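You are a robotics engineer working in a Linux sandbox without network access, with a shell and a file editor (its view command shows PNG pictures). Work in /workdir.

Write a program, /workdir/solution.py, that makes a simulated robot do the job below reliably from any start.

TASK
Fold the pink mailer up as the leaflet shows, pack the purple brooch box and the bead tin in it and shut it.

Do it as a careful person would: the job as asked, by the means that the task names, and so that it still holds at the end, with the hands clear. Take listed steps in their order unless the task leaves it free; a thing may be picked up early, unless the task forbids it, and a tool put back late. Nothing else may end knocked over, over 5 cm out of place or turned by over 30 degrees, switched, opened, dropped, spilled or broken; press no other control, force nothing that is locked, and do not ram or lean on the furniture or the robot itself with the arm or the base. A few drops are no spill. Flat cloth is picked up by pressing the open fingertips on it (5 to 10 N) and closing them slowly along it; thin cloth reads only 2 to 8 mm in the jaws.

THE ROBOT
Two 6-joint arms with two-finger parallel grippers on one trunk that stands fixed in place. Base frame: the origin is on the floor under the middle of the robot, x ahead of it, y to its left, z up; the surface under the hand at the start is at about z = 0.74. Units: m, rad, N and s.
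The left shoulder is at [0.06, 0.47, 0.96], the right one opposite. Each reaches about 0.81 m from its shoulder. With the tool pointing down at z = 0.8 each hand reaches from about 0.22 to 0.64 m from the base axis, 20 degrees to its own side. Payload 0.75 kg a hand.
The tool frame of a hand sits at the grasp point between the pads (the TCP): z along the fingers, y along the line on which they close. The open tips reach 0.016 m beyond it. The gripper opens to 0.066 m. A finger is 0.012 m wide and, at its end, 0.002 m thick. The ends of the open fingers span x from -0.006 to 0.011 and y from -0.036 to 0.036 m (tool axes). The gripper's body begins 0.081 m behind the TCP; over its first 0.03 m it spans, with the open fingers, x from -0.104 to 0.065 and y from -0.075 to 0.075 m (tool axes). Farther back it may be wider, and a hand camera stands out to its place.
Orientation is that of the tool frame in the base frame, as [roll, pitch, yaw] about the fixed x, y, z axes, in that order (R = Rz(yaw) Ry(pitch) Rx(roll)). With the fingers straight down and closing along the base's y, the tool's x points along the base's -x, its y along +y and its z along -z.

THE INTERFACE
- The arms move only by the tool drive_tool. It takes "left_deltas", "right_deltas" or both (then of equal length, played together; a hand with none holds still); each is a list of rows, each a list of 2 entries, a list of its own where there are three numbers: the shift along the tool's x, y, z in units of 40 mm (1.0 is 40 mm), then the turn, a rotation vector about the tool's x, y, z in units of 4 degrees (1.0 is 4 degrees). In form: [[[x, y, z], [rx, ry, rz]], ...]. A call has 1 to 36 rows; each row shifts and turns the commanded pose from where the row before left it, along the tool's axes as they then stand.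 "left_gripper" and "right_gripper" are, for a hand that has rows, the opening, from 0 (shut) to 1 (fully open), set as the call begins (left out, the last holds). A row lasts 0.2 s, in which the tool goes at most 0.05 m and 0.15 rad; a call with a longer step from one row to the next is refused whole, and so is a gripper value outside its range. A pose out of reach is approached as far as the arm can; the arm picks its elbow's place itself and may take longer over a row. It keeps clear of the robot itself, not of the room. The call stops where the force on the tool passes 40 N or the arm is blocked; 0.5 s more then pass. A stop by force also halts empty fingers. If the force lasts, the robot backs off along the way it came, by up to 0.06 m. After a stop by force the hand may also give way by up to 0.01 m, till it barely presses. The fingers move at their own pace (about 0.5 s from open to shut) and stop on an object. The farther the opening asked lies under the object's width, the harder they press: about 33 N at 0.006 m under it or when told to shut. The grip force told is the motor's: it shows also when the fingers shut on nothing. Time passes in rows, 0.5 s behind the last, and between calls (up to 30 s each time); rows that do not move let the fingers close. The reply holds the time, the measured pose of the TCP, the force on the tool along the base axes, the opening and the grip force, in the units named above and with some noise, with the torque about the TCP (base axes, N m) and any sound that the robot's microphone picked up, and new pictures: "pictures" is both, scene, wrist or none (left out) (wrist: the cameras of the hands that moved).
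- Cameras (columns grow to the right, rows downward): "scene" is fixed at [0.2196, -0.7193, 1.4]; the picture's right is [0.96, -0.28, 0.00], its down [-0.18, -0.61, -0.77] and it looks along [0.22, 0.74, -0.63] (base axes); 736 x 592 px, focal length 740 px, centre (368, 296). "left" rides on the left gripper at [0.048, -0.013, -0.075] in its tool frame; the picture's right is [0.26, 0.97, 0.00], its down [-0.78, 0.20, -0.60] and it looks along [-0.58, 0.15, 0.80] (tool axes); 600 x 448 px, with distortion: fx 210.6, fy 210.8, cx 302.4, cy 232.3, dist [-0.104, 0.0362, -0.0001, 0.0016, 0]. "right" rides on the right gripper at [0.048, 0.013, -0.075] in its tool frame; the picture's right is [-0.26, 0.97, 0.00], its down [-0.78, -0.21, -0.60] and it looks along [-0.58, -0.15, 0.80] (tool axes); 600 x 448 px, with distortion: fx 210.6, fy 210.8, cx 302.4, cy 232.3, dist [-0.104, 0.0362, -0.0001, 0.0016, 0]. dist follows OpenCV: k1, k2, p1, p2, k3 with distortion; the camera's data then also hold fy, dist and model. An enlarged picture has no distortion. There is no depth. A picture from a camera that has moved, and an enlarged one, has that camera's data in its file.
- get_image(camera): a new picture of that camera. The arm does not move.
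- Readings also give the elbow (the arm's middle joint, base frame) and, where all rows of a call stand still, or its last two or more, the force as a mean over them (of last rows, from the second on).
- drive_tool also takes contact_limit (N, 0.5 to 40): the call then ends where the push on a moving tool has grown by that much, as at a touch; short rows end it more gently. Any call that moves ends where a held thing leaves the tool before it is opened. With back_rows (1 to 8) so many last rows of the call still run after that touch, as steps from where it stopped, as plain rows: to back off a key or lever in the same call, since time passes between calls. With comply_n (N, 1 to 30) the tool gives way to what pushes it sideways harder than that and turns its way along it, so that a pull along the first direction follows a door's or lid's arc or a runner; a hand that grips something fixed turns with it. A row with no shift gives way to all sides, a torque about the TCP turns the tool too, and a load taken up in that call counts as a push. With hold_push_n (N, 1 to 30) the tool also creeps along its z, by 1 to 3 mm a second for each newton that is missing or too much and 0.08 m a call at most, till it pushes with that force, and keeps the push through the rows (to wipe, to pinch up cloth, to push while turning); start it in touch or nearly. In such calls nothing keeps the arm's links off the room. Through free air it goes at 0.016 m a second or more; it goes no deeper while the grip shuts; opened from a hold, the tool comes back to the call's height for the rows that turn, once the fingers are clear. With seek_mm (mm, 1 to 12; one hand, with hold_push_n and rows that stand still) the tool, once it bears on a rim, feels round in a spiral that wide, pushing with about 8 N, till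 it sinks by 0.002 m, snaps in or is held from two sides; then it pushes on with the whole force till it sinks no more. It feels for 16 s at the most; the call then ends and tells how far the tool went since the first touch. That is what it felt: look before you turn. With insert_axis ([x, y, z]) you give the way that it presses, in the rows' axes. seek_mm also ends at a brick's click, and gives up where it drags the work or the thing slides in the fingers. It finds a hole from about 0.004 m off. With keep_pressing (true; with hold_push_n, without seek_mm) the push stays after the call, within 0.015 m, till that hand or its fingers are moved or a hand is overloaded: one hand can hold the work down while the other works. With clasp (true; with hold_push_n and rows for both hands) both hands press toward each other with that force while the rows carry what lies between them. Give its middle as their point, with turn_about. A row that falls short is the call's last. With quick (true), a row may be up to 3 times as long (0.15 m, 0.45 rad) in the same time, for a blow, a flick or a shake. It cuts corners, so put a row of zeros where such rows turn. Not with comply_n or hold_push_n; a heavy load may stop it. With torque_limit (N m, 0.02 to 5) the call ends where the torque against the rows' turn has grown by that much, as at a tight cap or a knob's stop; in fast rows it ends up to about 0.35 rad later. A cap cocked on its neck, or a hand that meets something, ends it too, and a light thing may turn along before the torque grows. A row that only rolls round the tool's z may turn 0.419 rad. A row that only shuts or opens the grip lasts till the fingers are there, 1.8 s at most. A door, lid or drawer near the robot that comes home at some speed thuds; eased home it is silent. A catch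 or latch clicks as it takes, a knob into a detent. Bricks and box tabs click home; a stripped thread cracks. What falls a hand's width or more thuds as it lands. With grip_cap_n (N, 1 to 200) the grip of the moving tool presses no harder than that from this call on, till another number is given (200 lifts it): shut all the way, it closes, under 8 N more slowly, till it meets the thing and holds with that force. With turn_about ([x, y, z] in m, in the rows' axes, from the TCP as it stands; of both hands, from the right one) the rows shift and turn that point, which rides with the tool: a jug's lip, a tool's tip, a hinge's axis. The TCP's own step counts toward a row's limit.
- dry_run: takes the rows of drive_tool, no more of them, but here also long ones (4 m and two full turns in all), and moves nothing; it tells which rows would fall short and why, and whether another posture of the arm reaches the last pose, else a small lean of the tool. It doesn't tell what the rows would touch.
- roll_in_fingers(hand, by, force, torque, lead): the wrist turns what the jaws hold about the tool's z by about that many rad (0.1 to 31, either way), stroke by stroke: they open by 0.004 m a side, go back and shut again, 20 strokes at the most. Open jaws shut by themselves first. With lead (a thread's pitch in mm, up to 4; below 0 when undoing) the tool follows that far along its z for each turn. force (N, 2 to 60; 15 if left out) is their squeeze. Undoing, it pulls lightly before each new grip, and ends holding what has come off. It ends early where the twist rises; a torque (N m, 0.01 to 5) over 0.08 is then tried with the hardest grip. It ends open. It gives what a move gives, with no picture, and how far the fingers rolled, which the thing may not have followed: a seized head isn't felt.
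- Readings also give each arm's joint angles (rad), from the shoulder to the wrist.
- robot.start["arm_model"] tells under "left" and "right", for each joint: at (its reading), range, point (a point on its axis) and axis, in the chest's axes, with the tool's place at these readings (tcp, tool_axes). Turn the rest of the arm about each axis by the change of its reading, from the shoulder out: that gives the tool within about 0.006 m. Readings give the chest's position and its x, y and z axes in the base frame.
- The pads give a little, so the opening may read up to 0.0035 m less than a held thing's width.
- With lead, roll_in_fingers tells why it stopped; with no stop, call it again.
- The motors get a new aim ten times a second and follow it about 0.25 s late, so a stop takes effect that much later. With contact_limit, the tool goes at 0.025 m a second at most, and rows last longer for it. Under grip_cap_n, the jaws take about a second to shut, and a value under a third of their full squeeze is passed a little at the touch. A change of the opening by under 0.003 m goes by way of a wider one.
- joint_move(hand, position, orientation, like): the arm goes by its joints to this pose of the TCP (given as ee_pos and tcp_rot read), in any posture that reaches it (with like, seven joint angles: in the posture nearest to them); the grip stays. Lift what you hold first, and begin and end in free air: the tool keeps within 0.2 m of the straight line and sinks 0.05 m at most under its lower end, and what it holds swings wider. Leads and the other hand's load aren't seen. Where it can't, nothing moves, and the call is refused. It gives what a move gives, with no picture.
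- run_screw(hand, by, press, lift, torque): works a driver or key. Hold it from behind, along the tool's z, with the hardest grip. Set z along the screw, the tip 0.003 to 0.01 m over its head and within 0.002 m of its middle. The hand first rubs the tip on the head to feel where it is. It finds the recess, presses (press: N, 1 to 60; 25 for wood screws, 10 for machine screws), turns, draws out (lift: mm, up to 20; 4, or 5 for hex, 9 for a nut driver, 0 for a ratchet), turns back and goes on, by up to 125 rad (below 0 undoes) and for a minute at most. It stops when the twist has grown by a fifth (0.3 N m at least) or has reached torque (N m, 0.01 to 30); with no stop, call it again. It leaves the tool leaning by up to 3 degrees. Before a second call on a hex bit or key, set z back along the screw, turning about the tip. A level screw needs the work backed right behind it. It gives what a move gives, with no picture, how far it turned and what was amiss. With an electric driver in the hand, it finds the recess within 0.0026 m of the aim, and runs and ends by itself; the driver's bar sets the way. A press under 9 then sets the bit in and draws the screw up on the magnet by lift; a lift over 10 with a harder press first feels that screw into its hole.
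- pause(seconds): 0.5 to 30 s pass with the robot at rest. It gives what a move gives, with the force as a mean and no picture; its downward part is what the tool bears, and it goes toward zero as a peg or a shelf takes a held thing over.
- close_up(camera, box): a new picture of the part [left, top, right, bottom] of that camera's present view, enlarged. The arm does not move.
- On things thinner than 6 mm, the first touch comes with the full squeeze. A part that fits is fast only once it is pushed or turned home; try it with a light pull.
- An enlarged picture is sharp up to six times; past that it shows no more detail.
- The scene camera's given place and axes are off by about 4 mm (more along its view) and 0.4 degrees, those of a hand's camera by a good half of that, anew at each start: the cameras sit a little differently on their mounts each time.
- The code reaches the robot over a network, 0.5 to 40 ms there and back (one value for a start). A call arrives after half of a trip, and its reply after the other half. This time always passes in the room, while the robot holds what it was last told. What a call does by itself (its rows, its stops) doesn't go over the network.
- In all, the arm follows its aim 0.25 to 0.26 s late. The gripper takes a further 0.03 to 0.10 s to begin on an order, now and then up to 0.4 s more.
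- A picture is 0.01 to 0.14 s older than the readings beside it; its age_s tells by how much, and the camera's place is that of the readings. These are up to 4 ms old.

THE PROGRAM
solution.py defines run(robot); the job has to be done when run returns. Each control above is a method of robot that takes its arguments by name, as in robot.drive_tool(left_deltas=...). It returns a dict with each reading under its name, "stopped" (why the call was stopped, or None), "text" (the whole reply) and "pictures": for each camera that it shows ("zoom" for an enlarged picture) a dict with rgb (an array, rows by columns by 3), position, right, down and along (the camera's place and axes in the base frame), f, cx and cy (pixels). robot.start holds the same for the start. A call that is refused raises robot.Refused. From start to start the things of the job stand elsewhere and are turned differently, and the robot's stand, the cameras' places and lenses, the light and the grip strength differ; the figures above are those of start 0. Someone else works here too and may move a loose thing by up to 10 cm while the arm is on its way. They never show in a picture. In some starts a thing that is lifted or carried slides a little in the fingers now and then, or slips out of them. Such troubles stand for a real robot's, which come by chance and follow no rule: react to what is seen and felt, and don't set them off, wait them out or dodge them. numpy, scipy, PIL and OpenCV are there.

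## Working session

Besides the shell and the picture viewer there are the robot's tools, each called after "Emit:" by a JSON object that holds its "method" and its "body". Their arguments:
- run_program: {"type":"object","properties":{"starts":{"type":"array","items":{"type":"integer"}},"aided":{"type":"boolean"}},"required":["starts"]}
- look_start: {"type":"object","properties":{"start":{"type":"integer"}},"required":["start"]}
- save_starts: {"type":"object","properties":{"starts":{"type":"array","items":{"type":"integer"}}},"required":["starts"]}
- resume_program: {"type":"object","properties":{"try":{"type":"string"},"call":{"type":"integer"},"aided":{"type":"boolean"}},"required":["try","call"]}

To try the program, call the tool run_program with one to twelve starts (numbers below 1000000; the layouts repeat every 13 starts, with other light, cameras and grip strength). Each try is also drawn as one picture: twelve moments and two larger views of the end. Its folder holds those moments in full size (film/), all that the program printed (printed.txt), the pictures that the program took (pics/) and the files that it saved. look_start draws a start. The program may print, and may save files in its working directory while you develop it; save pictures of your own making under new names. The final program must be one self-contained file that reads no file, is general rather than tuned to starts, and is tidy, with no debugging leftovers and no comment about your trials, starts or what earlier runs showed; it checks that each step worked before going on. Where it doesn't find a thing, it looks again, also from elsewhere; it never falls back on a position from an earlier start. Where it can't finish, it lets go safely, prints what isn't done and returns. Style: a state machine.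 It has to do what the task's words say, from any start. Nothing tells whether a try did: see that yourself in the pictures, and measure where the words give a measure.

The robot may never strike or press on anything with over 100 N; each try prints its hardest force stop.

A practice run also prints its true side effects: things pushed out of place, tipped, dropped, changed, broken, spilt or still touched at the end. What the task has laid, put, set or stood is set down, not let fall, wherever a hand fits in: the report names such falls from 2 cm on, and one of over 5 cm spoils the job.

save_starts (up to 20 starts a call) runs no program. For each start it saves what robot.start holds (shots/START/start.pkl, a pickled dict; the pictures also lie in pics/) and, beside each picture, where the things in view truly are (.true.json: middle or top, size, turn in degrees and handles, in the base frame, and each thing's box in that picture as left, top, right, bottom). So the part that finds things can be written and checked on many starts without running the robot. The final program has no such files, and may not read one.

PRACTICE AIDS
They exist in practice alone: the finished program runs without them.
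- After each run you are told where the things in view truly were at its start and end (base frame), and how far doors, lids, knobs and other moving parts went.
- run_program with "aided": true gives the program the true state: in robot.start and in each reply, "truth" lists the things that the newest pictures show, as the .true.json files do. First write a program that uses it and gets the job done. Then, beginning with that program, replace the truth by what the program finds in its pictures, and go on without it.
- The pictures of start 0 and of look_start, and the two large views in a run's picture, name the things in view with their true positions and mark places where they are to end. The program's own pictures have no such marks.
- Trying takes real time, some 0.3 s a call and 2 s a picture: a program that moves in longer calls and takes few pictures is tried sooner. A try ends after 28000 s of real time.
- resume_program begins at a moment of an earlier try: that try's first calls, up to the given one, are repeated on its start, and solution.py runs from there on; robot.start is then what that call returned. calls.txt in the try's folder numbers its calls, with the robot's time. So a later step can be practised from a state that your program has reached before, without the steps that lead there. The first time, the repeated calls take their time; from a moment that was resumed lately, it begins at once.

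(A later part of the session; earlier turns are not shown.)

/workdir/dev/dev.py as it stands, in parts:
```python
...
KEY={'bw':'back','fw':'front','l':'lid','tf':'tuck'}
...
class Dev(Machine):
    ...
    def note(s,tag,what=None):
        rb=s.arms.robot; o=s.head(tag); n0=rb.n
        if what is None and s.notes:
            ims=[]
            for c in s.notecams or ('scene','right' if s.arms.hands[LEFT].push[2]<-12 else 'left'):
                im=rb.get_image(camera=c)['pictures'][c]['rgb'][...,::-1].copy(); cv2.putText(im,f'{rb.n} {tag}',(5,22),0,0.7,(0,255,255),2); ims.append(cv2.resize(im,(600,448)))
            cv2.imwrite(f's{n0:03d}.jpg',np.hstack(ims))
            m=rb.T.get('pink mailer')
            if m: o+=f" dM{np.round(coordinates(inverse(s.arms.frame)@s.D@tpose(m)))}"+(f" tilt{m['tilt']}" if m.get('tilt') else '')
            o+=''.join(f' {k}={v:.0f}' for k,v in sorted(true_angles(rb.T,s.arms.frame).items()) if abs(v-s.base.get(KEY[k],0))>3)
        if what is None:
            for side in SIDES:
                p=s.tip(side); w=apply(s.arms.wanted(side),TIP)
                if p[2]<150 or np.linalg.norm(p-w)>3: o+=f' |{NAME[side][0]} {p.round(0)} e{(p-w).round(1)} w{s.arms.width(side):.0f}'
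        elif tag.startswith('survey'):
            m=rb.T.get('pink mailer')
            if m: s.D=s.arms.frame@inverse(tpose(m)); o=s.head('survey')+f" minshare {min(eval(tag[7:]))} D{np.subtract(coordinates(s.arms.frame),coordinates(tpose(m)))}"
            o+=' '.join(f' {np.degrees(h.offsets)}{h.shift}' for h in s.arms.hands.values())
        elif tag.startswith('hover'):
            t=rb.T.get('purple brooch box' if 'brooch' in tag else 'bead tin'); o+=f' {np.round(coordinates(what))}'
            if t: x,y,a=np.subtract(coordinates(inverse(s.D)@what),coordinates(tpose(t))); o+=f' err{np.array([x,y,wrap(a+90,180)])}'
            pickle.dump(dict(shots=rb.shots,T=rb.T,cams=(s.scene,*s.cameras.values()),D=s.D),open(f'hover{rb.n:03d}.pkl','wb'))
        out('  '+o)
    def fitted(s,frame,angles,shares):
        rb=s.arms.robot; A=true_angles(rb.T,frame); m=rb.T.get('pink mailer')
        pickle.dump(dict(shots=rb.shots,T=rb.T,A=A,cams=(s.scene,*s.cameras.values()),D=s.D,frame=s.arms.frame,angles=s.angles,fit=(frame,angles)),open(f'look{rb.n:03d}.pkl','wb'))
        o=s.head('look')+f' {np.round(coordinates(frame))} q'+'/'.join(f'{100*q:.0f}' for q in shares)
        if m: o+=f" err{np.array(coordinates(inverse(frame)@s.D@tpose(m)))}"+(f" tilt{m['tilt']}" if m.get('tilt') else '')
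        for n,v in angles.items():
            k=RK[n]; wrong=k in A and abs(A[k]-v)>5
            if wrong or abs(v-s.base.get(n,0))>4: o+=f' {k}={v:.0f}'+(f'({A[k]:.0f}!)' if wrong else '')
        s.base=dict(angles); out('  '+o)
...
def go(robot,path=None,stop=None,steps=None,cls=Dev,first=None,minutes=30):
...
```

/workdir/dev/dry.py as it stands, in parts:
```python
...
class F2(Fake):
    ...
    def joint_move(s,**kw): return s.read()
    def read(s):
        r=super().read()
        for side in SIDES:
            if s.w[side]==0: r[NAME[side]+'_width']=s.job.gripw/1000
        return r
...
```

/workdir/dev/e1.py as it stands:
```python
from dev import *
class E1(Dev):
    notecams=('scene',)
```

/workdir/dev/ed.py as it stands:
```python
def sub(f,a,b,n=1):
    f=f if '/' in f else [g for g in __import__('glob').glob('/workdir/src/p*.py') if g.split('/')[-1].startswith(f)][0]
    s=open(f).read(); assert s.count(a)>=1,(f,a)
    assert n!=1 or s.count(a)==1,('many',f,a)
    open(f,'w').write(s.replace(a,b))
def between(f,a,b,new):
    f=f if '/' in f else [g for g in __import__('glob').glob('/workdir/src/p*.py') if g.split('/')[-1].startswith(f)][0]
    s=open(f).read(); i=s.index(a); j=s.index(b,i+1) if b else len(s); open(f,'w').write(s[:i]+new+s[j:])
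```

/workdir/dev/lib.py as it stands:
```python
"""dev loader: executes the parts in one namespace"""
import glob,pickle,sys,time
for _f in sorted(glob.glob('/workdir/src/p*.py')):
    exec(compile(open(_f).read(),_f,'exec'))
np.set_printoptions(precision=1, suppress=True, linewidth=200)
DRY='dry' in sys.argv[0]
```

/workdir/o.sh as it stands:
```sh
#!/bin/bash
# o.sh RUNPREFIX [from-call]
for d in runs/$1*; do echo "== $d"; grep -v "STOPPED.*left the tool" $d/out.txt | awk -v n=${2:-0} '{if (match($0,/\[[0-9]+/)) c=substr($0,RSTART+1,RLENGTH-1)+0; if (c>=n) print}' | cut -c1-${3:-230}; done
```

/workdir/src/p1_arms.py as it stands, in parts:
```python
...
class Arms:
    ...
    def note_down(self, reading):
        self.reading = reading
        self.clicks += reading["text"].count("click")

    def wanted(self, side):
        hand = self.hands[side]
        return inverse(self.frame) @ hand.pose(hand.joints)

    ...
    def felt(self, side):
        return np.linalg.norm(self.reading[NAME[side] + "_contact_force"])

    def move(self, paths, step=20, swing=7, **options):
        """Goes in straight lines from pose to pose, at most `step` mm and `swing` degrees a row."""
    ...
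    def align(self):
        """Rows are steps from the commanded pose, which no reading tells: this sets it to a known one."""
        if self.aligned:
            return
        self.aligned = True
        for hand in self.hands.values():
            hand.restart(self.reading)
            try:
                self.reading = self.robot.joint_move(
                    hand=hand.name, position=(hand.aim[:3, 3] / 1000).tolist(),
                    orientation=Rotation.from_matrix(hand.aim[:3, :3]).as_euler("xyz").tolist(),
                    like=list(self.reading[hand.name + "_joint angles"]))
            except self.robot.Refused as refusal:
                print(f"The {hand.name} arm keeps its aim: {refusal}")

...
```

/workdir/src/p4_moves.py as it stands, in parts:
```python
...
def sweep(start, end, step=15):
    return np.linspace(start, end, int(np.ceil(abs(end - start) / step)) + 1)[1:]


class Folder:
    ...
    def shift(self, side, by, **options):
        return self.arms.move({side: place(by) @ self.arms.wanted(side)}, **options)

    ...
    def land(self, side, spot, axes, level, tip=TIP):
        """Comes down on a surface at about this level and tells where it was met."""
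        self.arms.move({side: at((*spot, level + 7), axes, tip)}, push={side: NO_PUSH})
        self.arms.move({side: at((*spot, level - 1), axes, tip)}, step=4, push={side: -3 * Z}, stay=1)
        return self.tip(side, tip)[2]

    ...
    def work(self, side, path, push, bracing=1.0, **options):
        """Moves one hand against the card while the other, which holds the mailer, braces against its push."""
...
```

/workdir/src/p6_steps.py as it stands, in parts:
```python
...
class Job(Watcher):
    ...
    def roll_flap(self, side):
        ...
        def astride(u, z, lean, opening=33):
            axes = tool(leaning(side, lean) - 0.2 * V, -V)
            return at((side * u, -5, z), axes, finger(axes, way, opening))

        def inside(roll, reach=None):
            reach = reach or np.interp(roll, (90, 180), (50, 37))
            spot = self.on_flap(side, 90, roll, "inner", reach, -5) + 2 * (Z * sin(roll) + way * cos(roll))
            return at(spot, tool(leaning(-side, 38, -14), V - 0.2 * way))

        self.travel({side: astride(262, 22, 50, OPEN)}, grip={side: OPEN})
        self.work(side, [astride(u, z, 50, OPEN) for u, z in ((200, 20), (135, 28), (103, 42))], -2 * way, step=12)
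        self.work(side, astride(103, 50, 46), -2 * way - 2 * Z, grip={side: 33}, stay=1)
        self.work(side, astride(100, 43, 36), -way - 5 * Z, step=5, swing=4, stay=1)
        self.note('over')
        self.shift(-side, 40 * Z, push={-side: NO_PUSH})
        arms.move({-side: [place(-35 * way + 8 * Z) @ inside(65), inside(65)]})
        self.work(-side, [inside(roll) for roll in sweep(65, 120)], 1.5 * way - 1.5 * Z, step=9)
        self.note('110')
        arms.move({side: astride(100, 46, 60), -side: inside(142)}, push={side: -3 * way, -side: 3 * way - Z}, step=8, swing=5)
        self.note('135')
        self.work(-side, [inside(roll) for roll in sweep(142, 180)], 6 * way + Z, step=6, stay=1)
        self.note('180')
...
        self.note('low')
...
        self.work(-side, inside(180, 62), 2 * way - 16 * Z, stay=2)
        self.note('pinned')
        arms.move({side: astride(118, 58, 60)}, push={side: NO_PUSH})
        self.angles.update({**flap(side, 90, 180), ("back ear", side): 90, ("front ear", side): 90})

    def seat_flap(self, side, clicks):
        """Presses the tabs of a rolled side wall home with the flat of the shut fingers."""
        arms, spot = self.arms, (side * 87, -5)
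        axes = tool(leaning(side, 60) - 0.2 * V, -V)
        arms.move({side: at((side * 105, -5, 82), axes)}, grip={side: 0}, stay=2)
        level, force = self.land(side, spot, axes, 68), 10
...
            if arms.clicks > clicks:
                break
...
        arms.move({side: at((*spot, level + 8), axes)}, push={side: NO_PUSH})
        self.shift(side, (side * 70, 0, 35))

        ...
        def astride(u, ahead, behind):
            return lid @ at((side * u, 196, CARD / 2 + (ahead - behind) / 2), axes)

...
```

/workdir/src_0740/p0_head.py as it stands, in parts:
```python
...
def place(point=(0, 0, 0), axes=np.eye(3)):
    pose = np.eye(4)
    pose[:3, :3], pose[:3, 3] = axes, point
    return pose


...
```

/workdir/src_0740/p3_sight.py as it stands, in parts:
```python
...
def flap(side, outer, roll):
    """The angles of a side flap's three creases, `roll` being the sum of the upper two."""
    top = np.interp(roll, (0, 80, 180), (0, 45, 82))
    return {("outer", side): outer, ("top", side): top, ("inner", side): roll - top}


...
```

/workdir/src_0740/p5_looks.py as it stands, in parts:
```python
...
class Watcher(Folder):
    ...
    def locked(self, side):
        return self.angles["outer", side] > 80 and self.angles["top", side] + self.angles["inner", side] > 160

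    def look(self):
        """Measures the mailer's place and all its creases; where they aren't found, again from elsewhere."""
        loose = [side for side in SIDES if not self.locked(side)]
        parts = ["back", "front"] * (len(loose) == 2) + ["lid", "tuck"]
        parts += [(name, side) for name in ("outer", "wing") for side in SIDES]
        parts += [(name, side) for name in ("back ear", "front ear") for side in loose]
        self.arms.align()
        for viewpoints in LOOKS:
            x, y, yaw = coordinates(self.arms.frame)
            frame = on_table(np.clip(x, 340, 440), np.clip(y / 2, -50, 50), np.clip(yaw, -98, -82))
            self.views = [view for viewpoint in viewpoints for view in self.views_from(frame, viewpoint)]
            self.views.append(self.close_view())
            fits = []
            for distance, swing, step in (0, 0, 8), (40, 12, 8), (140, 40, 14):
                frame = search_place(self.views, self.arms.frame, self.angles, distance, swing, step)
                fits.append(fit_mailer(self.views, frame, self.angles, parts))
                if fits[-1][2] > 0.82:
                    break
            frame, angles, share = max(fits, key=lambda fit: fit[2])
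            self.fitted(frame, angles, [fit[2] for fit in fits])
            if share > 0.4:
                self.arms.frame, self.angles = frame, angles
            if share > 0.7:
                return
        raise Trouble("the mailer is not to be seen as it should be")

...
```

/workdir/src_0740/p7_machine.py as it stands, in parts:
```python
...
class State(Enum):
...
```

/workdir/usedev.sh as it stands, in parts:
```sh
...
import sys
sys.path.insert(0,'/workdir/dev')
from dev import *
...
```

```bash
cd /workdir; ./o.sh 074 0 200
```

```text
== runs/074_start8
[294 485s] FLAP -1 @43:16
 [305 504s] pried dM[0 0 0] liw=7 lwt=10 |l [-194 -6 54] e[-2.7 -1.6 -1.9] w66 |r [24 -7 3] e[0 -0.8 -0 ] w0
 [310 510s] under dM[0 0 0] liw=7 lwt=10 |l [-187 -5 28] e[-1.9 -0.8 0.2] w66 |r [24 -7 3] e[0.2 -1 0 ] w0
 [312 515s] up dM[0 0 0] lbe=86 liw=14 low=77 lwt=18 |l [-80 -6 135] e[-1.1 -2.1 0.6] w66 |r [24 -7 3] e[0.3 -1 -0 ] w0
 [324 531s] look [436 -21 -94] q93 err[0.5 -0.1 0.1] low=39 lwt=11 liw=8
[324 531s] SIDE_WALL -1 @44:47
 [330 551s] upright dM[0 -0 0] lbe=99 lfe=107 liw=20 low=92 lwt=31 |l [-83 -4 69] e[-1 1 1.6] w66 |r [25 -5 3] e[1.3 0.8 -0.3] w0
 [332 552s] over dM[1 -0 0] lbe=100 lfe=107 liw=20 low=92 lwt=34 |l [-90 -2 67] e[0.4 2.8 5 ] w33 |r [26 -5 3] e[1.7 0.9 -0.4] w0
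 [336 558s] 110 dM[3 0 0] lbe=97 lfe=92 liw=41 low=90 lwt=66 |l [-88 -6 65] e[2.6 -1.4 2.9] w33 |r [-48 -8 54] e[-1.5 -2.9 1.3] w0
 [338 559s] 135 dM[2 1 0] lbe=94 lfe=91 liw=75 low=90 lwt=61 |l [-91 -6 61] e[0.4 -1.3 1.1] w33 |r [-60 -7 38] e[-0.6 -2 0.9] w0
 [340 561s] 180 dM[-5 12 2] lbe=90 lfe=90 liw=108 low=89 lwt=55 |l [-99 1 62] e[-7.5 6.1 1.3] w33 |r [-85 2 31] e[3.8 6.7 2.7] w0
 [343 564s] pinned dM[-2 11 3] lbe=90 lfe=90 liw=118 low=90 lwt=54 |l [-96 -2 60] e[-4.5 2.9 0.2] w33 |r [-85 -2 3] e[3.4 3.2 0.1] w0
 [349 570s] force 10.0 felt 17
 [350 572s] force 14.0 felt 21
 [351 573s] force 18.0 felt 24
 [352 575s] force 22.0 felt 30
 [353 576s] force 24.6 felt 33
 [354 578s] force 25.8 felt 33
 [355 579s] force 26.9 felt 35
 [356 581s] force 26.6 felt 35
 [357 582s] force 26.8 felt 34
 [358 584s] force 27.1 felt 36
 [359 586s] force 26.4 felt 32
 [360 587s] force 27.8 felt 38
 [361 589s] force 26.2 felt 29
 [362 590s] force 28.0 felt 39
 [363 592s] force 26.2 felt 27
 [364 593s] force 28.0 felt 38
 [364 593s] seated dM[-2 10 3] bw=83 lbe=89 liw=100 low=89 lwt=73 |l [-87 -3 61] e[-0.1 1.6 -2.5] w0 |r [-84 -2 3] e[4.2 3.2 -0.3] w0
 [376 606s] look [440 2 -94] q95 err[0.4 -0.2 0.1] lbe=89(82!) low=51 lwt=44 liw=58(70!)
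[376 606s] PLACE 418 @47:01
 [385 626s] slid dM[1 6 -1] lbe=81 liw=69 rfe=83 |l [-23 -24 3] e[-3.5 -1.3 0.4] w0 |r [198 -4 3] e[3 -3.1 -0.1] w0
 [394 638s] look [423 -1 -92] q95 err[0.6 -0.1 0.8] lbe=87(81!) liw=62(69!) rfe=76(83!)
[394 638s] SIDE_WALL -1 @47:43
 [400 657s] upright dM[1 -0 1] liw=69 low=90 rfe=83 |l [-81 -7 68] e[0.3 -2.3 0.4] w66 |r [25 -5 3] e[0.5 1.2 -0.4] w0
 [402 658s] over dM[2 1 -0] liw=69 low=89 rfe=82 |l [-91 -7 60] e[-0.4 -1.6 -2.3] w33 |r [26 -4 3] e[1.6 2.2 -0.3] w0
 [406 664s] 110 dM[33 1 3] lbe=84 liw=75 low=61 rfe=82 |l [-88 -8 60] e[2.2 -3 -1.5] w33 |r [-57 -9 68] e[-10 -3.8 14.8] w0
 [408 665s] 135 dM[33 1 3] lbe=82 liw=75 low=59 rfe=82 |l [-89 -9 61] e[2.9 -4.4 0.4] w33 |r [-75 -5 65] e[-16 -0.4 28 ] w0
 [410 667s] 180 dM[35 5 3] tilt18 lbe=82 liw=71 low=59 rfe=82 |l [-104 2 56] e[-12.1 7.2 -4.3] w31 |r [-96 8 56] e[-7.1 12.9 27.7] w0
[412] STOPPED stopped in row 6 (right hand): the force on the tool passed its limit at 40 N (the reading
!! Trying to roll the side walls over the ears: stopped in row 6 (right hand): the force on the tool passed its limit at 40 N (the readings are from after the stop) (hand on the other arm); the comman
 [427 686s] look [428 -48 -89] q42/96 err[0.3 -0.4 0.8] lbe=81 low=40 lwt=52(42!) liw=59(70!)
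[427 686s] PLACE 418 @48:48
 [436 710s] slid dM[7 3 2] liw=69 lwt=42 rfe=82 |l [-29 -22 2] e[-2.8 -1.1 -0.2] w0 |r [192 0 3] e[2.5 1.7 0 ] w0
 [445 722s] look [421 -6 -89] q96 err[-0.3 0.1 0 ] lwt=45 liw=65 rfe=76(82!)
[445 722s] SIDE_WALL -1 @49:39
 [451 742s] upright dM[1 -1 0] lbe=90 liw=69 low=89 rfe=82 |l [-82 -8 68] e[-0.1 -2.6 0.7] w66 |r [26 -7 3] e[1.8 -1.1 -0.3] w0
 [453 743s] over dM[1 0 0] lbe=90 liw=69 low=89 lwt=41 rfe=82 |l [-91 -8 58] e[-0.2 -2.9 -3.6] w33 |r [26 -6 3] e[2.3 -0.4 -0.1] w0
 [457 748s] 110 dM[30 1 4] lbe=85 liw=75 low=61 lwt=37 rfe=82 |l [-88 -9 59] e[2.1 -3.8 -2.8] w33 |r [-56 -7 68] e[-9.4 -2.2 15.5] w0
 [459 750s] 135 dM[30 1 4] lbe=85 liw=76 low=61 lwt=36 rfe=82 |l [-89 -10 60] e[2.7 -4.6 -0.2] w33 |r [-76 -5 66] e[-16.8 0.5 28.9] w0
 [461 752s] 180 dM[34 5 3] tilt17 low=58 rfe=82 |l [-104 3 56] e[-11.9 8 -4.3] w31 |r [-95 10 58] e[-6.5 14.5 29.4] w0
[463] STOPPED stopped in row 6 (right hand): the force on the tool passed its limit at 40 N (the reading
!! Trying to roll the side walls over the ears: stopped in row 6 (right hand): the force on the tool passed its limit at 40 N (the readings are from after the stop) (hand on the other arm); the comman
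 [478 771s] look [427 -51 -86] q41/93 err[0.7 0.4 0.3] lwt=53(42!) liw=59(70!)
[478 771s] PLACE 418 @50:50
 [487 795s] slid dM[10 4 2] liw=69 lwt=42 rfe=82 |l [-27 -21 3] e[-0.8 0.1 0.3] w0 |r [193 0 3] e[3.8 3.1 0.1] w0
 [496 806s] look [421 -9 -89] q94 err[0.4 -0.1 0.5] lwt=43 liw=71(66!) rfe=76(82!)
[496 806s] SIDE_WALL -1 @51:33
halted
```

```bash
cd /workdir; cat > /tmp/e.py <<'EOF'
import sys; sys.path.insert(0,'/workdir/dev')
from ed import *
between('p6',"        self.note('upright')","        self.shift(-side, 40 * Z",'''        self.work(side, astride(103, 50, 46), -2 * way - 2 * Z, grip={side: 33}, stay=1)
        self.work(side, astride(100, 43, 36), -way - 5 * Z, step=5, swing=4, stay=1)
        self.note('over')
''')
sub('p6','''[place(-35 * way + 8 * Z) @ inside(50), inside(50)]})
        self.work(-side, [inside(roll) for roll in sweep(50, 110)]''','''[place(-35 * way + 8 * Z) @ inside(65), inside(65)]})
        self.work(-side, [inside(roll) for roll in sweep(65, 120)]''')
sub('p6',"-side: inside(135)}","-side: inside(142)}")
sub('p6',"sweep(135, 180)], 6 * way + 2 * Z, step=6, stay=2)","sweep(142, 180)], 6 * way + Z, step=6, stay=1)")
sub('p6','''        self.work(-side, inside(180, 62), 5 * way - 4 * Z, step=5, stay=1)
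''','''        self.work(-side, inside(180, 53), 7 * way - 4 * Z, step=5, stay=3)
        self.note('low')
        self.work(-side, inside(180, 62), 5 * way - 6 * Z, step=5, stay=1)
''')
between('p6','        level, force = self.land(side, spot, axes, 68), 10','        arms.move({side: at((*spot, level + 8), axes)}','''        level, force = self.land(side, spot, axes, 68), 10
        poses = {side: at((*spot, level - 1), axes), -side: arms.wanted(-side)}
        arms.move(poses, push={side: -force * Z}, stay=2)
        for _ in range(12):
            arms.move(poses, push={side: -force * Z - 6 * side * U, -side: 7 * side * U - 2 * Z}, stay=4)
            self.note(f'force {force:.1f} felt {arms.felt(side):.0f}')
            if arms.clicks > clicks:
                break
            force = min(27, force + np.clip(0.5 * (33 - arms.felt(side)), 0, 4))
        arms.move(poses, push={side: NO_PUSH, -side: -6 * Z}, stay=2)
''')
EOF
python /tmp/e.py; cat > solution.py <<'EOF'
import sys
sys.path.insert(0,'/workdir/dev')
from e1 import *
def run(robot):
    go(robot,path=['063_start1:260','063_start8:294'],first=(State.FLAP,-1),stop=lambda s:s[0] is State.WINGS,cls=E1,minutes=7)
EOF
```

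```text
(no output)
```

Emit:
{"method": "resume_program", "body": {"try": "063_start8", "call": 294, "aided": true}}

```text
start 8: the program ran to its end; ended at 747 s after 191 calls; force stops 0; side effects: none; picture: runs/075_start8/film.png
truly, at the start (base frame, m): pink mailer middle [0.348, 0.129, 0.741], turned -94.0 degrees; purple brooch box middle [0.313, 0.414, 0.749], turned -3.0 degrees; pink mailer inside top [0.352, 0.128, 0.743], turned -94.0 degrees; bead tin middle [0.401, -0.297, 0.748], turned 77.0 degrees; pink mailer right wall top middle [0.337, -0.034, 0.741], turned to 0.0 degrees (shut 90.0, open 0.0); pink mailer right outer wall middle [0.339, 0.0, 0.741], turned to 0.0 degrees (shut 90.0, open 0.0); pink mailer right inner wall middle [0.335, -0.067, 0.741], turned to 0.0 degrees (shut 90.0, open 0.0); pink mailer left back ear middle [0.446, 0.245, 0.741], turned to 0.0 degrees (shut 90.0, open 0.0); pink mailer right back ear middle [0.43, 0.001, 0.741], turned to 0.0 degrees (shut 90.0, open 0.0); pink mailer left inner wall middle [0.36, 0.324, 0.741], turned to 0.0 degrees (shut 90.0, open 0.0); pink mailer left wall top middle [0.358, 0.291, 0.741], turned to 0.0 degrees (shut 90.0, open 0.0); pink mailer right front ear middle [0.249, 0.012, 0.741], turned to -0.0 degrees (shut 90.0, open 0.0); pink mailer left lid wing middle [0.538, 0.226, 0.741], turned to 0.0 degrees (shut 90.0, open 0.0); pink mailer left outer wall middle [0.356, 0.257, 0.741], turned to 0.0 degrees (shut 90.0, open 0.0); pink mailer back wall middle [0.44, 0.123, 0.741], turned to -0.0 degrees (shut 90.0, open 0.0); pink mailer right lid wing middle [0.524, 0.007, 0.741], turned to 0.0 degrees (shut 90.0, open 0.0)
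truly, at the end (base frame, m): pink mailer middle [0.425, -0.031, 0.741], turned -89.0 degrees; purple brooch box middle [0.409, 0.485, 0.749], turned -1.0 degrees; pink mailer inside top [0.429, -0.031, 0.743], turned -89.0 degrees; bead tin middle [0.402, -0.4, 0.748], turned 180.0 degrees; pink mailer right inner wall middle [0.426, -0.138, 0.807], turned to 56.5 degrees (shut 90.0, open 0.0); pink mailer right front ear middle [0.388, -0.13, 0.774], turned to 83.1 degrees (shut 90.0, open 0.0); pink mailer right wall top middle [0.427, -0.167, 0.793], turned to 49.5 degrees (shut 90.0, open 0.0); pink mailer left wall top middle [0.424, 0.064, 0.803], turned to 76.7 degrees (shut 90.0, open 0.0); pink mailer right lid wing middle [0.501, -0.14, 0.863], turned to 0.0 degrees (shut 90.0, open 0.0); pink mailer left front ear middle [0.386, 0.063, 0.774], turned to 89.6 degrees (shut 90.0, open 0.0); pink mailer left lid wing middle [0.497, 0.079, 0.863], turned to 3.3 degrees (shut 90.0, open 0.0); pink mailer front wall middle [0.36, -0.032, 0.772], turned to 83.5 degrees (shut 90.0, open 0.0); pink mailer right outer wall middle [0.426, -0.149, 0.766], turned to 51.5 degrees (shut 90.0, open 0.0); pink mailer left outer wall middle [0.424, 0.067, 0.772], turned to 89.6 degrees (shut 90.0, open 0.0); pink mailer tuck flap middle [0.509, -0.03, 0.948], turned to 0.1 degrees (shut 90.0, open 0.0); pink mailer left inner wall middle [0.424, 0.06, 0.774], turned to 102.5 degrees (shut 90.0, open 0.0)
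truly, parts that move: pink mailer right wall top turns from 90 (shut) to 0 (open) degrees: 0 at the start, 0 to 86.9 on the way, 49.5 at the end; pink mailer right outer wall turns from 90 (shut) to 0 (open) degrees: 0 at the start, 0 to 90.6 on the way, 51.5 at the end; pink mailer right inner wall turns from 90 (shut) to 0 (open) degrees: 0 at the start, 0 to 96.1 on the way, 56.5 at the end; pink mailer left back ear turns from 90 (shut) to 0 (open) degrees: 0 at the start, 0 to 101.3 on the way, 89.5 at the end; pink mailer right back ear turns from 90 (shut) to 0 (open) degrees: 0 at the start, 0 to 92.4 on the way, 82.2 at the end; pink mailer left inner wall turns from 90 (shut) to 0 (open) degrees: 0 at the start, 0 to 116 on the way, 102.5 at the end; pink mailer left wall top turns from 90 (shut) to 0 (open) degrees: 0 at the start, 0 to 79.4 on the way, 76.7 at the end; pink mailer right front ear turns from 90 (shut) to 0 (open) degrees: -0 at the start, -0 to 92.4 on the way, 83.1 at the end
```

```bash
cd /workdir; ./o.sh 075 0 190
```

```text
== runs/075_start8
[294 485s] FLAP -1 @19:48
 [305 504s] pried dM[0 -1 0] liw=7 lwt=9 |l [-193 -5 54] e[-1.9 -1.2 -1.8] w66 |r [24 -7 3] e[0.2 -0.6 -0.3] w0
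 [310 510s] under dM[1 -1 0] liw=7 lwt=10 |l [-187 -5 28] e[-1.6 -0.7 0.3] w66 |r [25 -7 3] e[0.8 -0.6 -0.4] w0
 [312 515s] up dM[1 -1 0] lbe=86 liw=13 low=76 lwt=18 |l [-80 -6 135] e[-0.9 -1.7 1.1] w66 |r [25 -7 3] e[0.8 -0.6 -0.5] w0
 [324 531s] look [436 -21 -94] q94 err[0.4 0.1 0.1] low=39 lwt=12 liw=7
[324 531s] SIDE_WALL -1 @21:06
 [332 553s] over dM[0 0 0] lbe=101 lfe=106 liw=24 low=92 lwt=71 |l [-88 -4 53] e[-1.8 1.2 0.1] w34 |r [25 -6 3] e[1.2 0.2 -0.2] w0
 [336 559s] 110 dM[1 0 0] lbe=96 lfe=94 liw=52 low=91 lwt=68 |l [-87 -7 49] e[-0.2 -1.5 -3.9] w33 |r [-52 -10 45] e[-0.9 -4.6 -1.2] w0
 [338 560s] 135 dM[2 2 0] tilt1 lbe=93 lfe=91 liw=80 low=90 lwt=65 |l [-91 -7 59] e[0.5 -1.8 -1.4] w33 |r [-63 -7 34] e[0.1 -2.3 -0.2] w0
 [340 563s] 180 dM[-2 7 0] tilt1 lbe=90 lfe=90 liw=109 low=90 lwt=64 |l [-95 -2 60] e[-3.6 2.5 -0.6] w34 |r [-86 -2 28] e[2.4 2.6 0.1] w0
 [342 565s] low dM[3 5 3] tilt1 bw=83 lbe=90 lfe=90 liw=116 low=90 lwt=64 |l [-89 -9 60] e[2.4 -3.8 0.1] w34 |r [-87 -8 6] e[1.7 -3.3 -6 ] w0
 [345 567s] pinned dM[2 6 2] bw=83 lbe=90 lfe=90 liw=116 low=90 lwt=64 |l [-92 -7 58] e[-0.6 -1.9 -2 ] w33 |r [-88 -7 4] e[0.4 -1.7 0.4] w0
 [352 574s] force 10.0 felt 19 dM[2 6 2] bw=83 lbe=90 lfe=90 liw=110 low=90 lwt=70 |l [-89 -5 64] e[-1.9 -0 0.4] w0 |r [-88 -6 4] e[0.2 -1.5 0.6] w0
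 [354 576s] force 14.0 felt 21 dM[1 6 2] bw=83 lbe=90 lfe=90 liw=110 low=90 lwt=70 |l [-89 -5 64] e[-1.9 0.3 -0.2] w0 |r [-88 -6 4] e[0.1 -1.4 0.5] w0
 [356 578s] force 18.0 felt 25 dM[1 6 2] bw=83 lbe=90 lfe=90 liw=108 low=90 lwt=72 |l [-89 -5 63] e[-1.7 0.4 -0.5] w0 |r [-88 -6 4] e[0.2 -1.3 0.4] w0
 [358 580s] force 21.9 felt 31 dM[1 6 2] bw=84 lbe=90 lfe=90 liw=104 low=90 lwt=76 |l [-88 -4 63] e[-1.2 0.7 -0.9] w0 |r [-88 -6 3] e[0.3 -1.3 0.2] w0
 [360 581s] force 22.9 felt 31 dM[1 6 2] bw=84 lbe=90 lfe=90 liw=102 low=90 lwt=78 |l [-88 -4 63] e[-1.2 0.8 -1.2] w0 |r [-88 -6 3] e[0.4 -1.3 0.1] w0
 [362 583s] force 24.0 felt 33 dM[1 6 2] bw=84 lbe=90 lfe=90 liw=102 low=90 lwt=79 |l [-88 -4 62] e[-1.1 0.8 -1.4] w0 |r [-88 -6 3] e[0.4 -1.3 0.1] w0
 [364 585s] force 24.2 felt 34 dM[1 6 2] bw=84 lbe=90 lfe=90 liw=101 low=90 lwt=79 |l [-88 -4 62] e[-1 0.9 -1.7] w0 |r [-88 -6 3] e[0.4 -1.3 0.1] w0
 [366]>> heard: click, click
 [366 587s] force 24.2 felt 35 dM[1 6 2] bw=84 lbe=90 lfe=90 liw=101 low=90 lwt=79 |l [-88 -4 62] e[-1 1 -1.7] w0 |r [-88 -6 3] e[0.4 -1.2 0.1] w0
 [379 601s] look [442 -24 -92] q96 err[0.4 -0.5 0.3] bw=84 lbe=88 low=90 lwt=76 liw=85(101!)
[379 601s] PLACE 418 @23:15
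 [392 620s] look [420 1 -90] q95 err[0.2 -0.8 0.4] lfe=84(90!) liw=85(102!) rfe=77(83!)
[392 620s] FLAP 1 @23:44
 [403 642s] pried dM[-1 -1 0] lfe=90 liw=102 rfe=83 riw=12 rwt=4 |l [-26 -7 1] e[-1.8 -0.6 -0.9] w0 |r [194 -5 57] e[2.4 -1.1 -1.4] w66
 [408 648s] under dM[-1 -1 0] lfe=90 liw=102 rfe=83 riw=12 rwt=4 |l [-26 -7 1] e[-2.1 -0.9 -1 ] w0 |r [187 -6 29] e[1.7 -1.7 -1.4] w66
 [410 653s] up dM[-1 -2 0] lfe=90 liw=102 rfe=86 riw=24 row=72 rwt=14 |l [-26 -7 1] e[-2.2 -1 -1 ] w0 |r [80 -5 134] e[1.8 -1.4 -0 ] w66
 [422 669s] look [419 2 -90] q97 err[0.4 -0.9 0.3] lbe=84(90!) lfe=84(90!) liw=85(102!) rfe=75(83!) row=37 rwt=17(7!) riw=3(14!)
[422 669s] SIDE_WALL 1 @25:00
 [430 691s] over dM[-2 0 1] lbe=90 lfe=90 liw=102 rbe=89 rfe=89 riw=32 row=89 rwt=78 |l [-27 -5 1] e[-2.6 0.5 -0.8] w0 |r [87 -7 50] e[0.1 -2.4 -2.4] w34
 [434 696s] 110 dM[-3 0 1] lfe=90 liw=102 rbe=89 rfe=89 riw=34 row=87 rwt=87 |l [51 -8 44] e[-0 -3.2 -2 ] w0 |r [86 -9 48] e[-0.6 -3.7 -4.4] w33
 [436 698s] 135 dM[-2 2 1] tilt1 lfe=90 liw=102 rbe=89 rfe=89 riw=56 row=88 rwt=87 |l [62 -6 33] e[-0.8 -1.5 -0.9] w0 |r [91 -9 59] e[-0.5 -3.8 -1.2] w33
 [438 700s] 180 dM[5 13 -2] tilt1 lfe=90 liw=102 rbe=89 rfe=89 riw=82 row=89 rwt=84 |l [84 1 29] e[-4.7 5.8 0.9] w0 |r [96 -3 59] e[4.7 2.1 -0.9] w34
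 [440 702s] low dM[7 15 -3] lfe=90 liw=102 rbe=89 rfe=90 riw=84 row=89 rwt=82 |l [85 3 21] e[-3.1 8.5 9.1] w0 |r [98 -2 58] e[6.7 3.3 -2.7] w35
 [443 705s] pinned dM[4 11 -2] lfe=90 liw=102 rbe=90 rfe=91 riw=96 row=90 rwt=74 |l [82 3 2] e[-6.2 8.3 -1.7] w0 |r [95 -5 58] e[3.2 -0.2 -2.5] w33
 [450 712s] force 10.0 felt 21 dM[3 11 -2] lfe=90 liw=102 rbe=91 rfe=91 riw=96 row=90 rwt=74 |l [82 2 3] e[-6.4 7.4 -0 ] w0 |r [86 -6 66] e[-0.5 -0.9 1.2] w0
 [452 714s] force 14.0 felt 25 dM[3 11 -2] lfe=90 liw=102 rbe=92 rfe=92 riw=96 row=91 rwt=74 |l [82 2 3] e[-6.4 7.4 -0.1] w0 |r [86 -6 65] e[-0.6 -0.9 1 ] w0
 [454 716s] force 18.0 felt 30 dM[3 11 -2] lfe=90 liw=102 rbe=92 rfe=92 riw=96 row=91 rwt=74 |l [82 2 3] e[-6.5 7.5 -0.1] w0 |r [86 -6 65] e[-0.6 -0.7 1 ] w0
 [456 718s] force 19.5 felt 33 dM[3 11 -2] lfe=90 liw=102 rbe=90 rfe=91 riw=96 row=90 rwt=74 |l [82 2 3] e[-6.5 7.5 -0 ] w0 |r [87 -6 65] e[-0.4 -0.6 0.9] w0
 [458 720s] force 19.6 felt 32 dM[3 11 -2] lfe=90 liw=102 rbe=90 rfe=91 riw=96 row=90 rwt=74 |l [82 2 3] e[-6.5 7.5 -0 ] w0 |r [87 -6 65] e[-0.4 -0.6 0.9] w0
 [460 721s] force 20.2 felt 33 dM[3 11 -2] lfe=90 liw=102 rbe=90 rfe=91 riw=96 row=90 rwt=74 |l [82 3 3] e[-6.5 7.6 -0 ] w0 |r [86 -6 65] e[-0.5 -0.6 0.9] w0
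 [462 723s] force 20.2 felt 32 dM[3 11 -2] lfe=90 liw=102 rbe=90 rfe=91 riw=96 row=90 rwt=74 |l [82 3 3] e[-6.5 7.6 -0 ] w0 |r [86 -6 65] e[-0.5 -0.6 0.9] w0
 [464 725s] force 20.7 felt 32 dM[3 11 -2] lfe=90 liw=102 rbe=90 rfe=91 riw=95 row=90 rwt=75 |l [82 3 3] e[-6.5 7.6 0.1] w0 |r [87 -6 65] e[-0.4 -0.5 0.7] w0
 [466 727s] force 21.3 felt 33 dM[3 11 -2] lfe=90 liw=102 rbe=90 rfe=91 riw=96 row=90 rwt=74 |l [82 3 3] e[-6.5 7.6 0.1] w0 |r [86 -6 65] e[-0.6 -0.5 0.9] w0
 [468 729s] force 21.3 felt 32 dM[3 11 -2] lfe=90 liw=102 rbe=90 rfe=91 riw=96 row=90 rwt=74 |l [82 3 3] e[-6.5 7.6 0.1] w0 |r [86 -6 65] e[-0.6 -0.5 0.9] w0
 [470 730s] force 21.6 felt 33 dM[3 11 -2] lfe=90 liw=102 rbe=90 rfe=91 riw=96 row=90 rwt=74 |l [82 3 3] e[-6.5 7.6 0.1] w0 |r [86 -6 65] e[-0.6 -0.5 0.8] w0
 [472 732s] force 21.7 felt 32 dM[3 11 -2] lfe=90 liw=102 rbe=90 rfe=91 riw=96 row=90 rwt=74 |l [82 3 3] e[-6.4 7.6 0.2] w0 |r [87 -5 65] e[-0.5 -0.5 0.7] w0
 [485 746s] look [422 -27 -89] q91 err[-0.3 -0.3 0.7] lfe=82(90!) lwt=83(77!) liw=98 rbe=89(82!) rfe=89(83!) row=51 rwt=41(50!) riw=53
[485 746s] PLACE 418 @26:55
halted
```

```bash
cd /workdir; cat > /tmp/e.py <<'EOF'
import sys; sys.path.insert(0,'/workdir/dev')
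from ed import *
between('p6',"        self.work(side, astride(103, 50, 46)","        self.note('over')",'''        self.work(side, astride(102, 50, 46), -2 * way - 2 * Z, grip={side: 33}, stay=2)
        if self.angles["top", side] + self.angles["inner", side] > 55:
            self.work(side, astride(100, 43, 36), -way - 5 * Z, step=5, swing=4, stay=1)
''')
sub('p6','''[place(-35 * way + 8 * Z) @ inside(65), inside(65)]})
        self.work(-side, [inside(roll) for roll in sweep(65, 120)]''','''[place(-35 * way + 8 * Z) @ inside(45), inside(45)]})
        self.work(-side, [inside(roll) for roll in sweep(45, 115)]''')
between('p6','        poses = {side: at((*spot, level - 1), axes), -side','        arms.move({side: at((*spot, level + 8), axes)}','''        poses = {side: at((*spot, level - 1), axes), -side: place(10 * Z) @ arms.wanted(-side)}
        arms.move({side: poses[side]}, push={side: -force * Z}, stay=2)
        self.work(-side, poses[-side], 2 * side * U, step=5)
        for _ in range(12):
            arms.move(poses, push={side: -force * Z - 5 * side * U, -side: 7 * side * U - 4 * Z}, stay=4)
            if arms.clicks > clicks:
                break
            force = min(27, force + np.clip(0.5 * (35.5 - arms.felt(side)), 0, 4))
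        self.note(f'force {force:.1f} felt {arms.felt(side):.0f} rounds {_}')
        arms.move(poses, push={side: -4 * Z, -side: NO_PUSH}, stay=2)
''')
sub('p5','''return self.angles["outer", side] > 80 and self.angles["top", side] + self.angles["inner", side] > 160''','''return self.angles["outer", side] > 78 and self.angles["top", side] + self.angles["inner", side] > 135''')
sub('p5','''                self.arms.frame, self.angles = frame, angles
''','''                self.arms.frame, self.angles = frame, angles
                for side in filter(self.locked, SIDES):
                    self.angles.update({**flap(side, 90, 180), ("back ear", side): 90, ("front ear", side): 90})
''')
sub('p1','self.reading = self.robot.joint_move(','self.note_down(self.robot.joint_move(')
sub('p1','like=list(self.reading[hand.name + "_joint angles"]))','like=list(self.reading[hand.name + "_joint angles"])))')
s=open('/workdir/dev/dev.py').read()
s=s.replace("if abs(v-s.base.get(KEY[k],0))>3)","if abs(v-s.base.get(KEY[k],0))>(12 if k[-1]=='e' else 3))").replace("wrong=k in A and abs(A[k]-v)>5","wrong=k in A and abs(A[k]-v)>(10 if k[-1] in 'e' or k[1:] in('wt','iw') else 5)")
s=s.replace("if wrong or abs(v-s.base.get(n,0))>4:","if wrong or abs(v-s.base.get(n,0))>(12 if k[-1]=='e' else 4):")
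open('/workdir/dev/dev.py','w').write(s)
EOF
python /tmp/e.py; sed -n '/def seat_flap/,/def carry_to/p' src/p6_steps.py; cd dev; cat dry.py | head -70
```

```text
    def seat_flap(self, side, clicks):
        """Presses the tabs of a rolled side wall home with the flat of the shut fingers."""
        arms, spot = self.arms, (side * 87, -5)
        axes = tool(leaning(side, 60) - 0.2 * V, -V)
        arms.move({side: at((side * 105, -5, 82), axes)}, grip={side: 0}, stay=2)
        level, force = self.land(side, spot, axes, 68), 10
        poses = {side: at((*spot, level - 1), axes), -side: place(10 * Z) @ arms.wanted(-side)}
        arms.move({side: poses[side]}, push={side: -force * Z}, stay=2)
        self.work(-side, poses[-side], 2 * side * U, step=5)
        for _ in range(12):
            arms.move(poses, push={side: -force * Z - 5 * side * U, -side: 7 * side * U - 4 * Z}, stay=4)
            if arms.clicks > clicks:
                break
            force = min(27, force + np.clip(0.5 * (35.5 - arms.felt(side)), 0, 4))
        self.note(f'force {force:.1f} felt {arms.felt(side):.0f} rounds {_}')
        arms.move(poses, push={side: -4 * Z, -side: NO_PUSH}, stay=2)
        arms.move({side: at((*spot, level + 8), axes)}, push={side: NO_PUSH})
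        self.shift(side, (side * 70, 0, 35))

    def fold_side(self, side):
        clicks = self.arms.clicks
        self.hold_floor(side)
        self.roll_flap(side)
        self.seat_flap(side, clicks)
        self.shift(-side, (-side * 6, 0, 8), push={-side: NO_PUSH})
        self.shift(-side, (-side * 55, -15, 80))

    def carry_to(self, x):
"""dry run of the machine: python dry.py [dx dy dyaw] [v]"""
from fake import *
import lib
class F2(Fake):
    Refused=KeyError
    def joint_move(s,**kw): return s.read()
    def read(s):
        r=super().read()
        for side in SIDES:
            if s.w[side]==0: r[NAME[side]+'_width']=s.job.gripw/1000
        return r
class M(Machine):
    gripw=2; err=(0,0,0)
    def note(s,*a): pass
    def fitted(s,*a): pass
    def entered(s,step):
        if step[0] is not State.LOOK: print(f'== {s.arms.robot.t:.0f}s',step[0].name,*step[1:],np.round(coordinates(s.arms.frame)))
        s.step=step if step[0] is not State.LOOK else s.step
        if step[0] in(State.PACK,State.CLEAR): s.gripw=THINGS[step[1]][0]-2
        else: s.gripw=2
    def view(s,c): return None
    def close_view(s): return None
    def sighted(s,t): return True
    def packed(s,t): return t in s.set_in
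    def land(s,side,spot,axes,level,tip=TIP): super().land(side,spot,axes,level,tip); return level
    def look(s):
        if s.step[0] in(State.PLACE,State.BACK_WALL): s.arms.frame=moved(s.arms.frame,s.err)
        if s.step[0] is State.SHUT: s.angles.update(back=90,lid=90,tuck=90)
        super().look()
lib.search_place=lambda v,f,*a:f
lib.fit_mailer=lambda v,f,a,p:(f,a,1)
lib.calibrate=lambda c,v,f:(f,np.ones(9))
lib.search_thing=lambda v,t,*a:(J.places[t],1)
def dry(err=(0,0,0),quiet=False,places=None):
    global J
    f=F2(); J=j=M(f); f.job=j; j.err=err
    j.places=places or {'brooch box':on_table(300,330,40),'bead tin':on_table(450,-250,-20)}
    for side,h in j.arms.hands.items():
        def row(q,F,h=h,side=side):
            if sys._getframe(1).f_code.co_name=='play': f.rows[side].append(q)
            return Hand.aim_at(h,q,F)
        h.aim_at=row
    j.run(); print('total',round(f.t),'s',f.n,'calls')
if __name__=='__main__':
    dry(tuple(map(float,sys.argv[1:4])) if len(sys.argv)>3 else (0,0,0))
```

```bash
cd /workdir/dev; timeout 200 python dry.py 2>&1 | grep -E "^==|total|Error|Trying|Trace" | cut -c1-100 | tr '\n' ';' | cut -c1-1500; cd ..; cat > solution.py <<'EOF'
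import sys
sys.path.insert(0,'/workdir/dev')
from e1 import *
def run(robot):
    go(robot,cls=E1,minutes=36)
EOF
cp -r src src_0920
```

```text
== 0s SURVEY [0. 0. 0.];== 51s CLEAR brooch box [340.  50. -90.];== 72s CLEAR bead tin [340.  50. -90.];== 96s PLACE 306 [340.  50. -90.];== 123s BACK_WALL [306.   0. -90.];== 207s FRONT_WALL [424.  20. -95.];== 260s EARS -1 [424.  20. -95.];== 314s EARS 1 [424.  20. -95.];== 369s FLAP -1 [424.  20. -95.];== 412s SIDE_WALL -1 [424.  20. -95.];Traceback (most recent call last):;    j.run(); print('total',round(f.t),'s',f.n,'calls');KeyError: 'left_contact_force';
```

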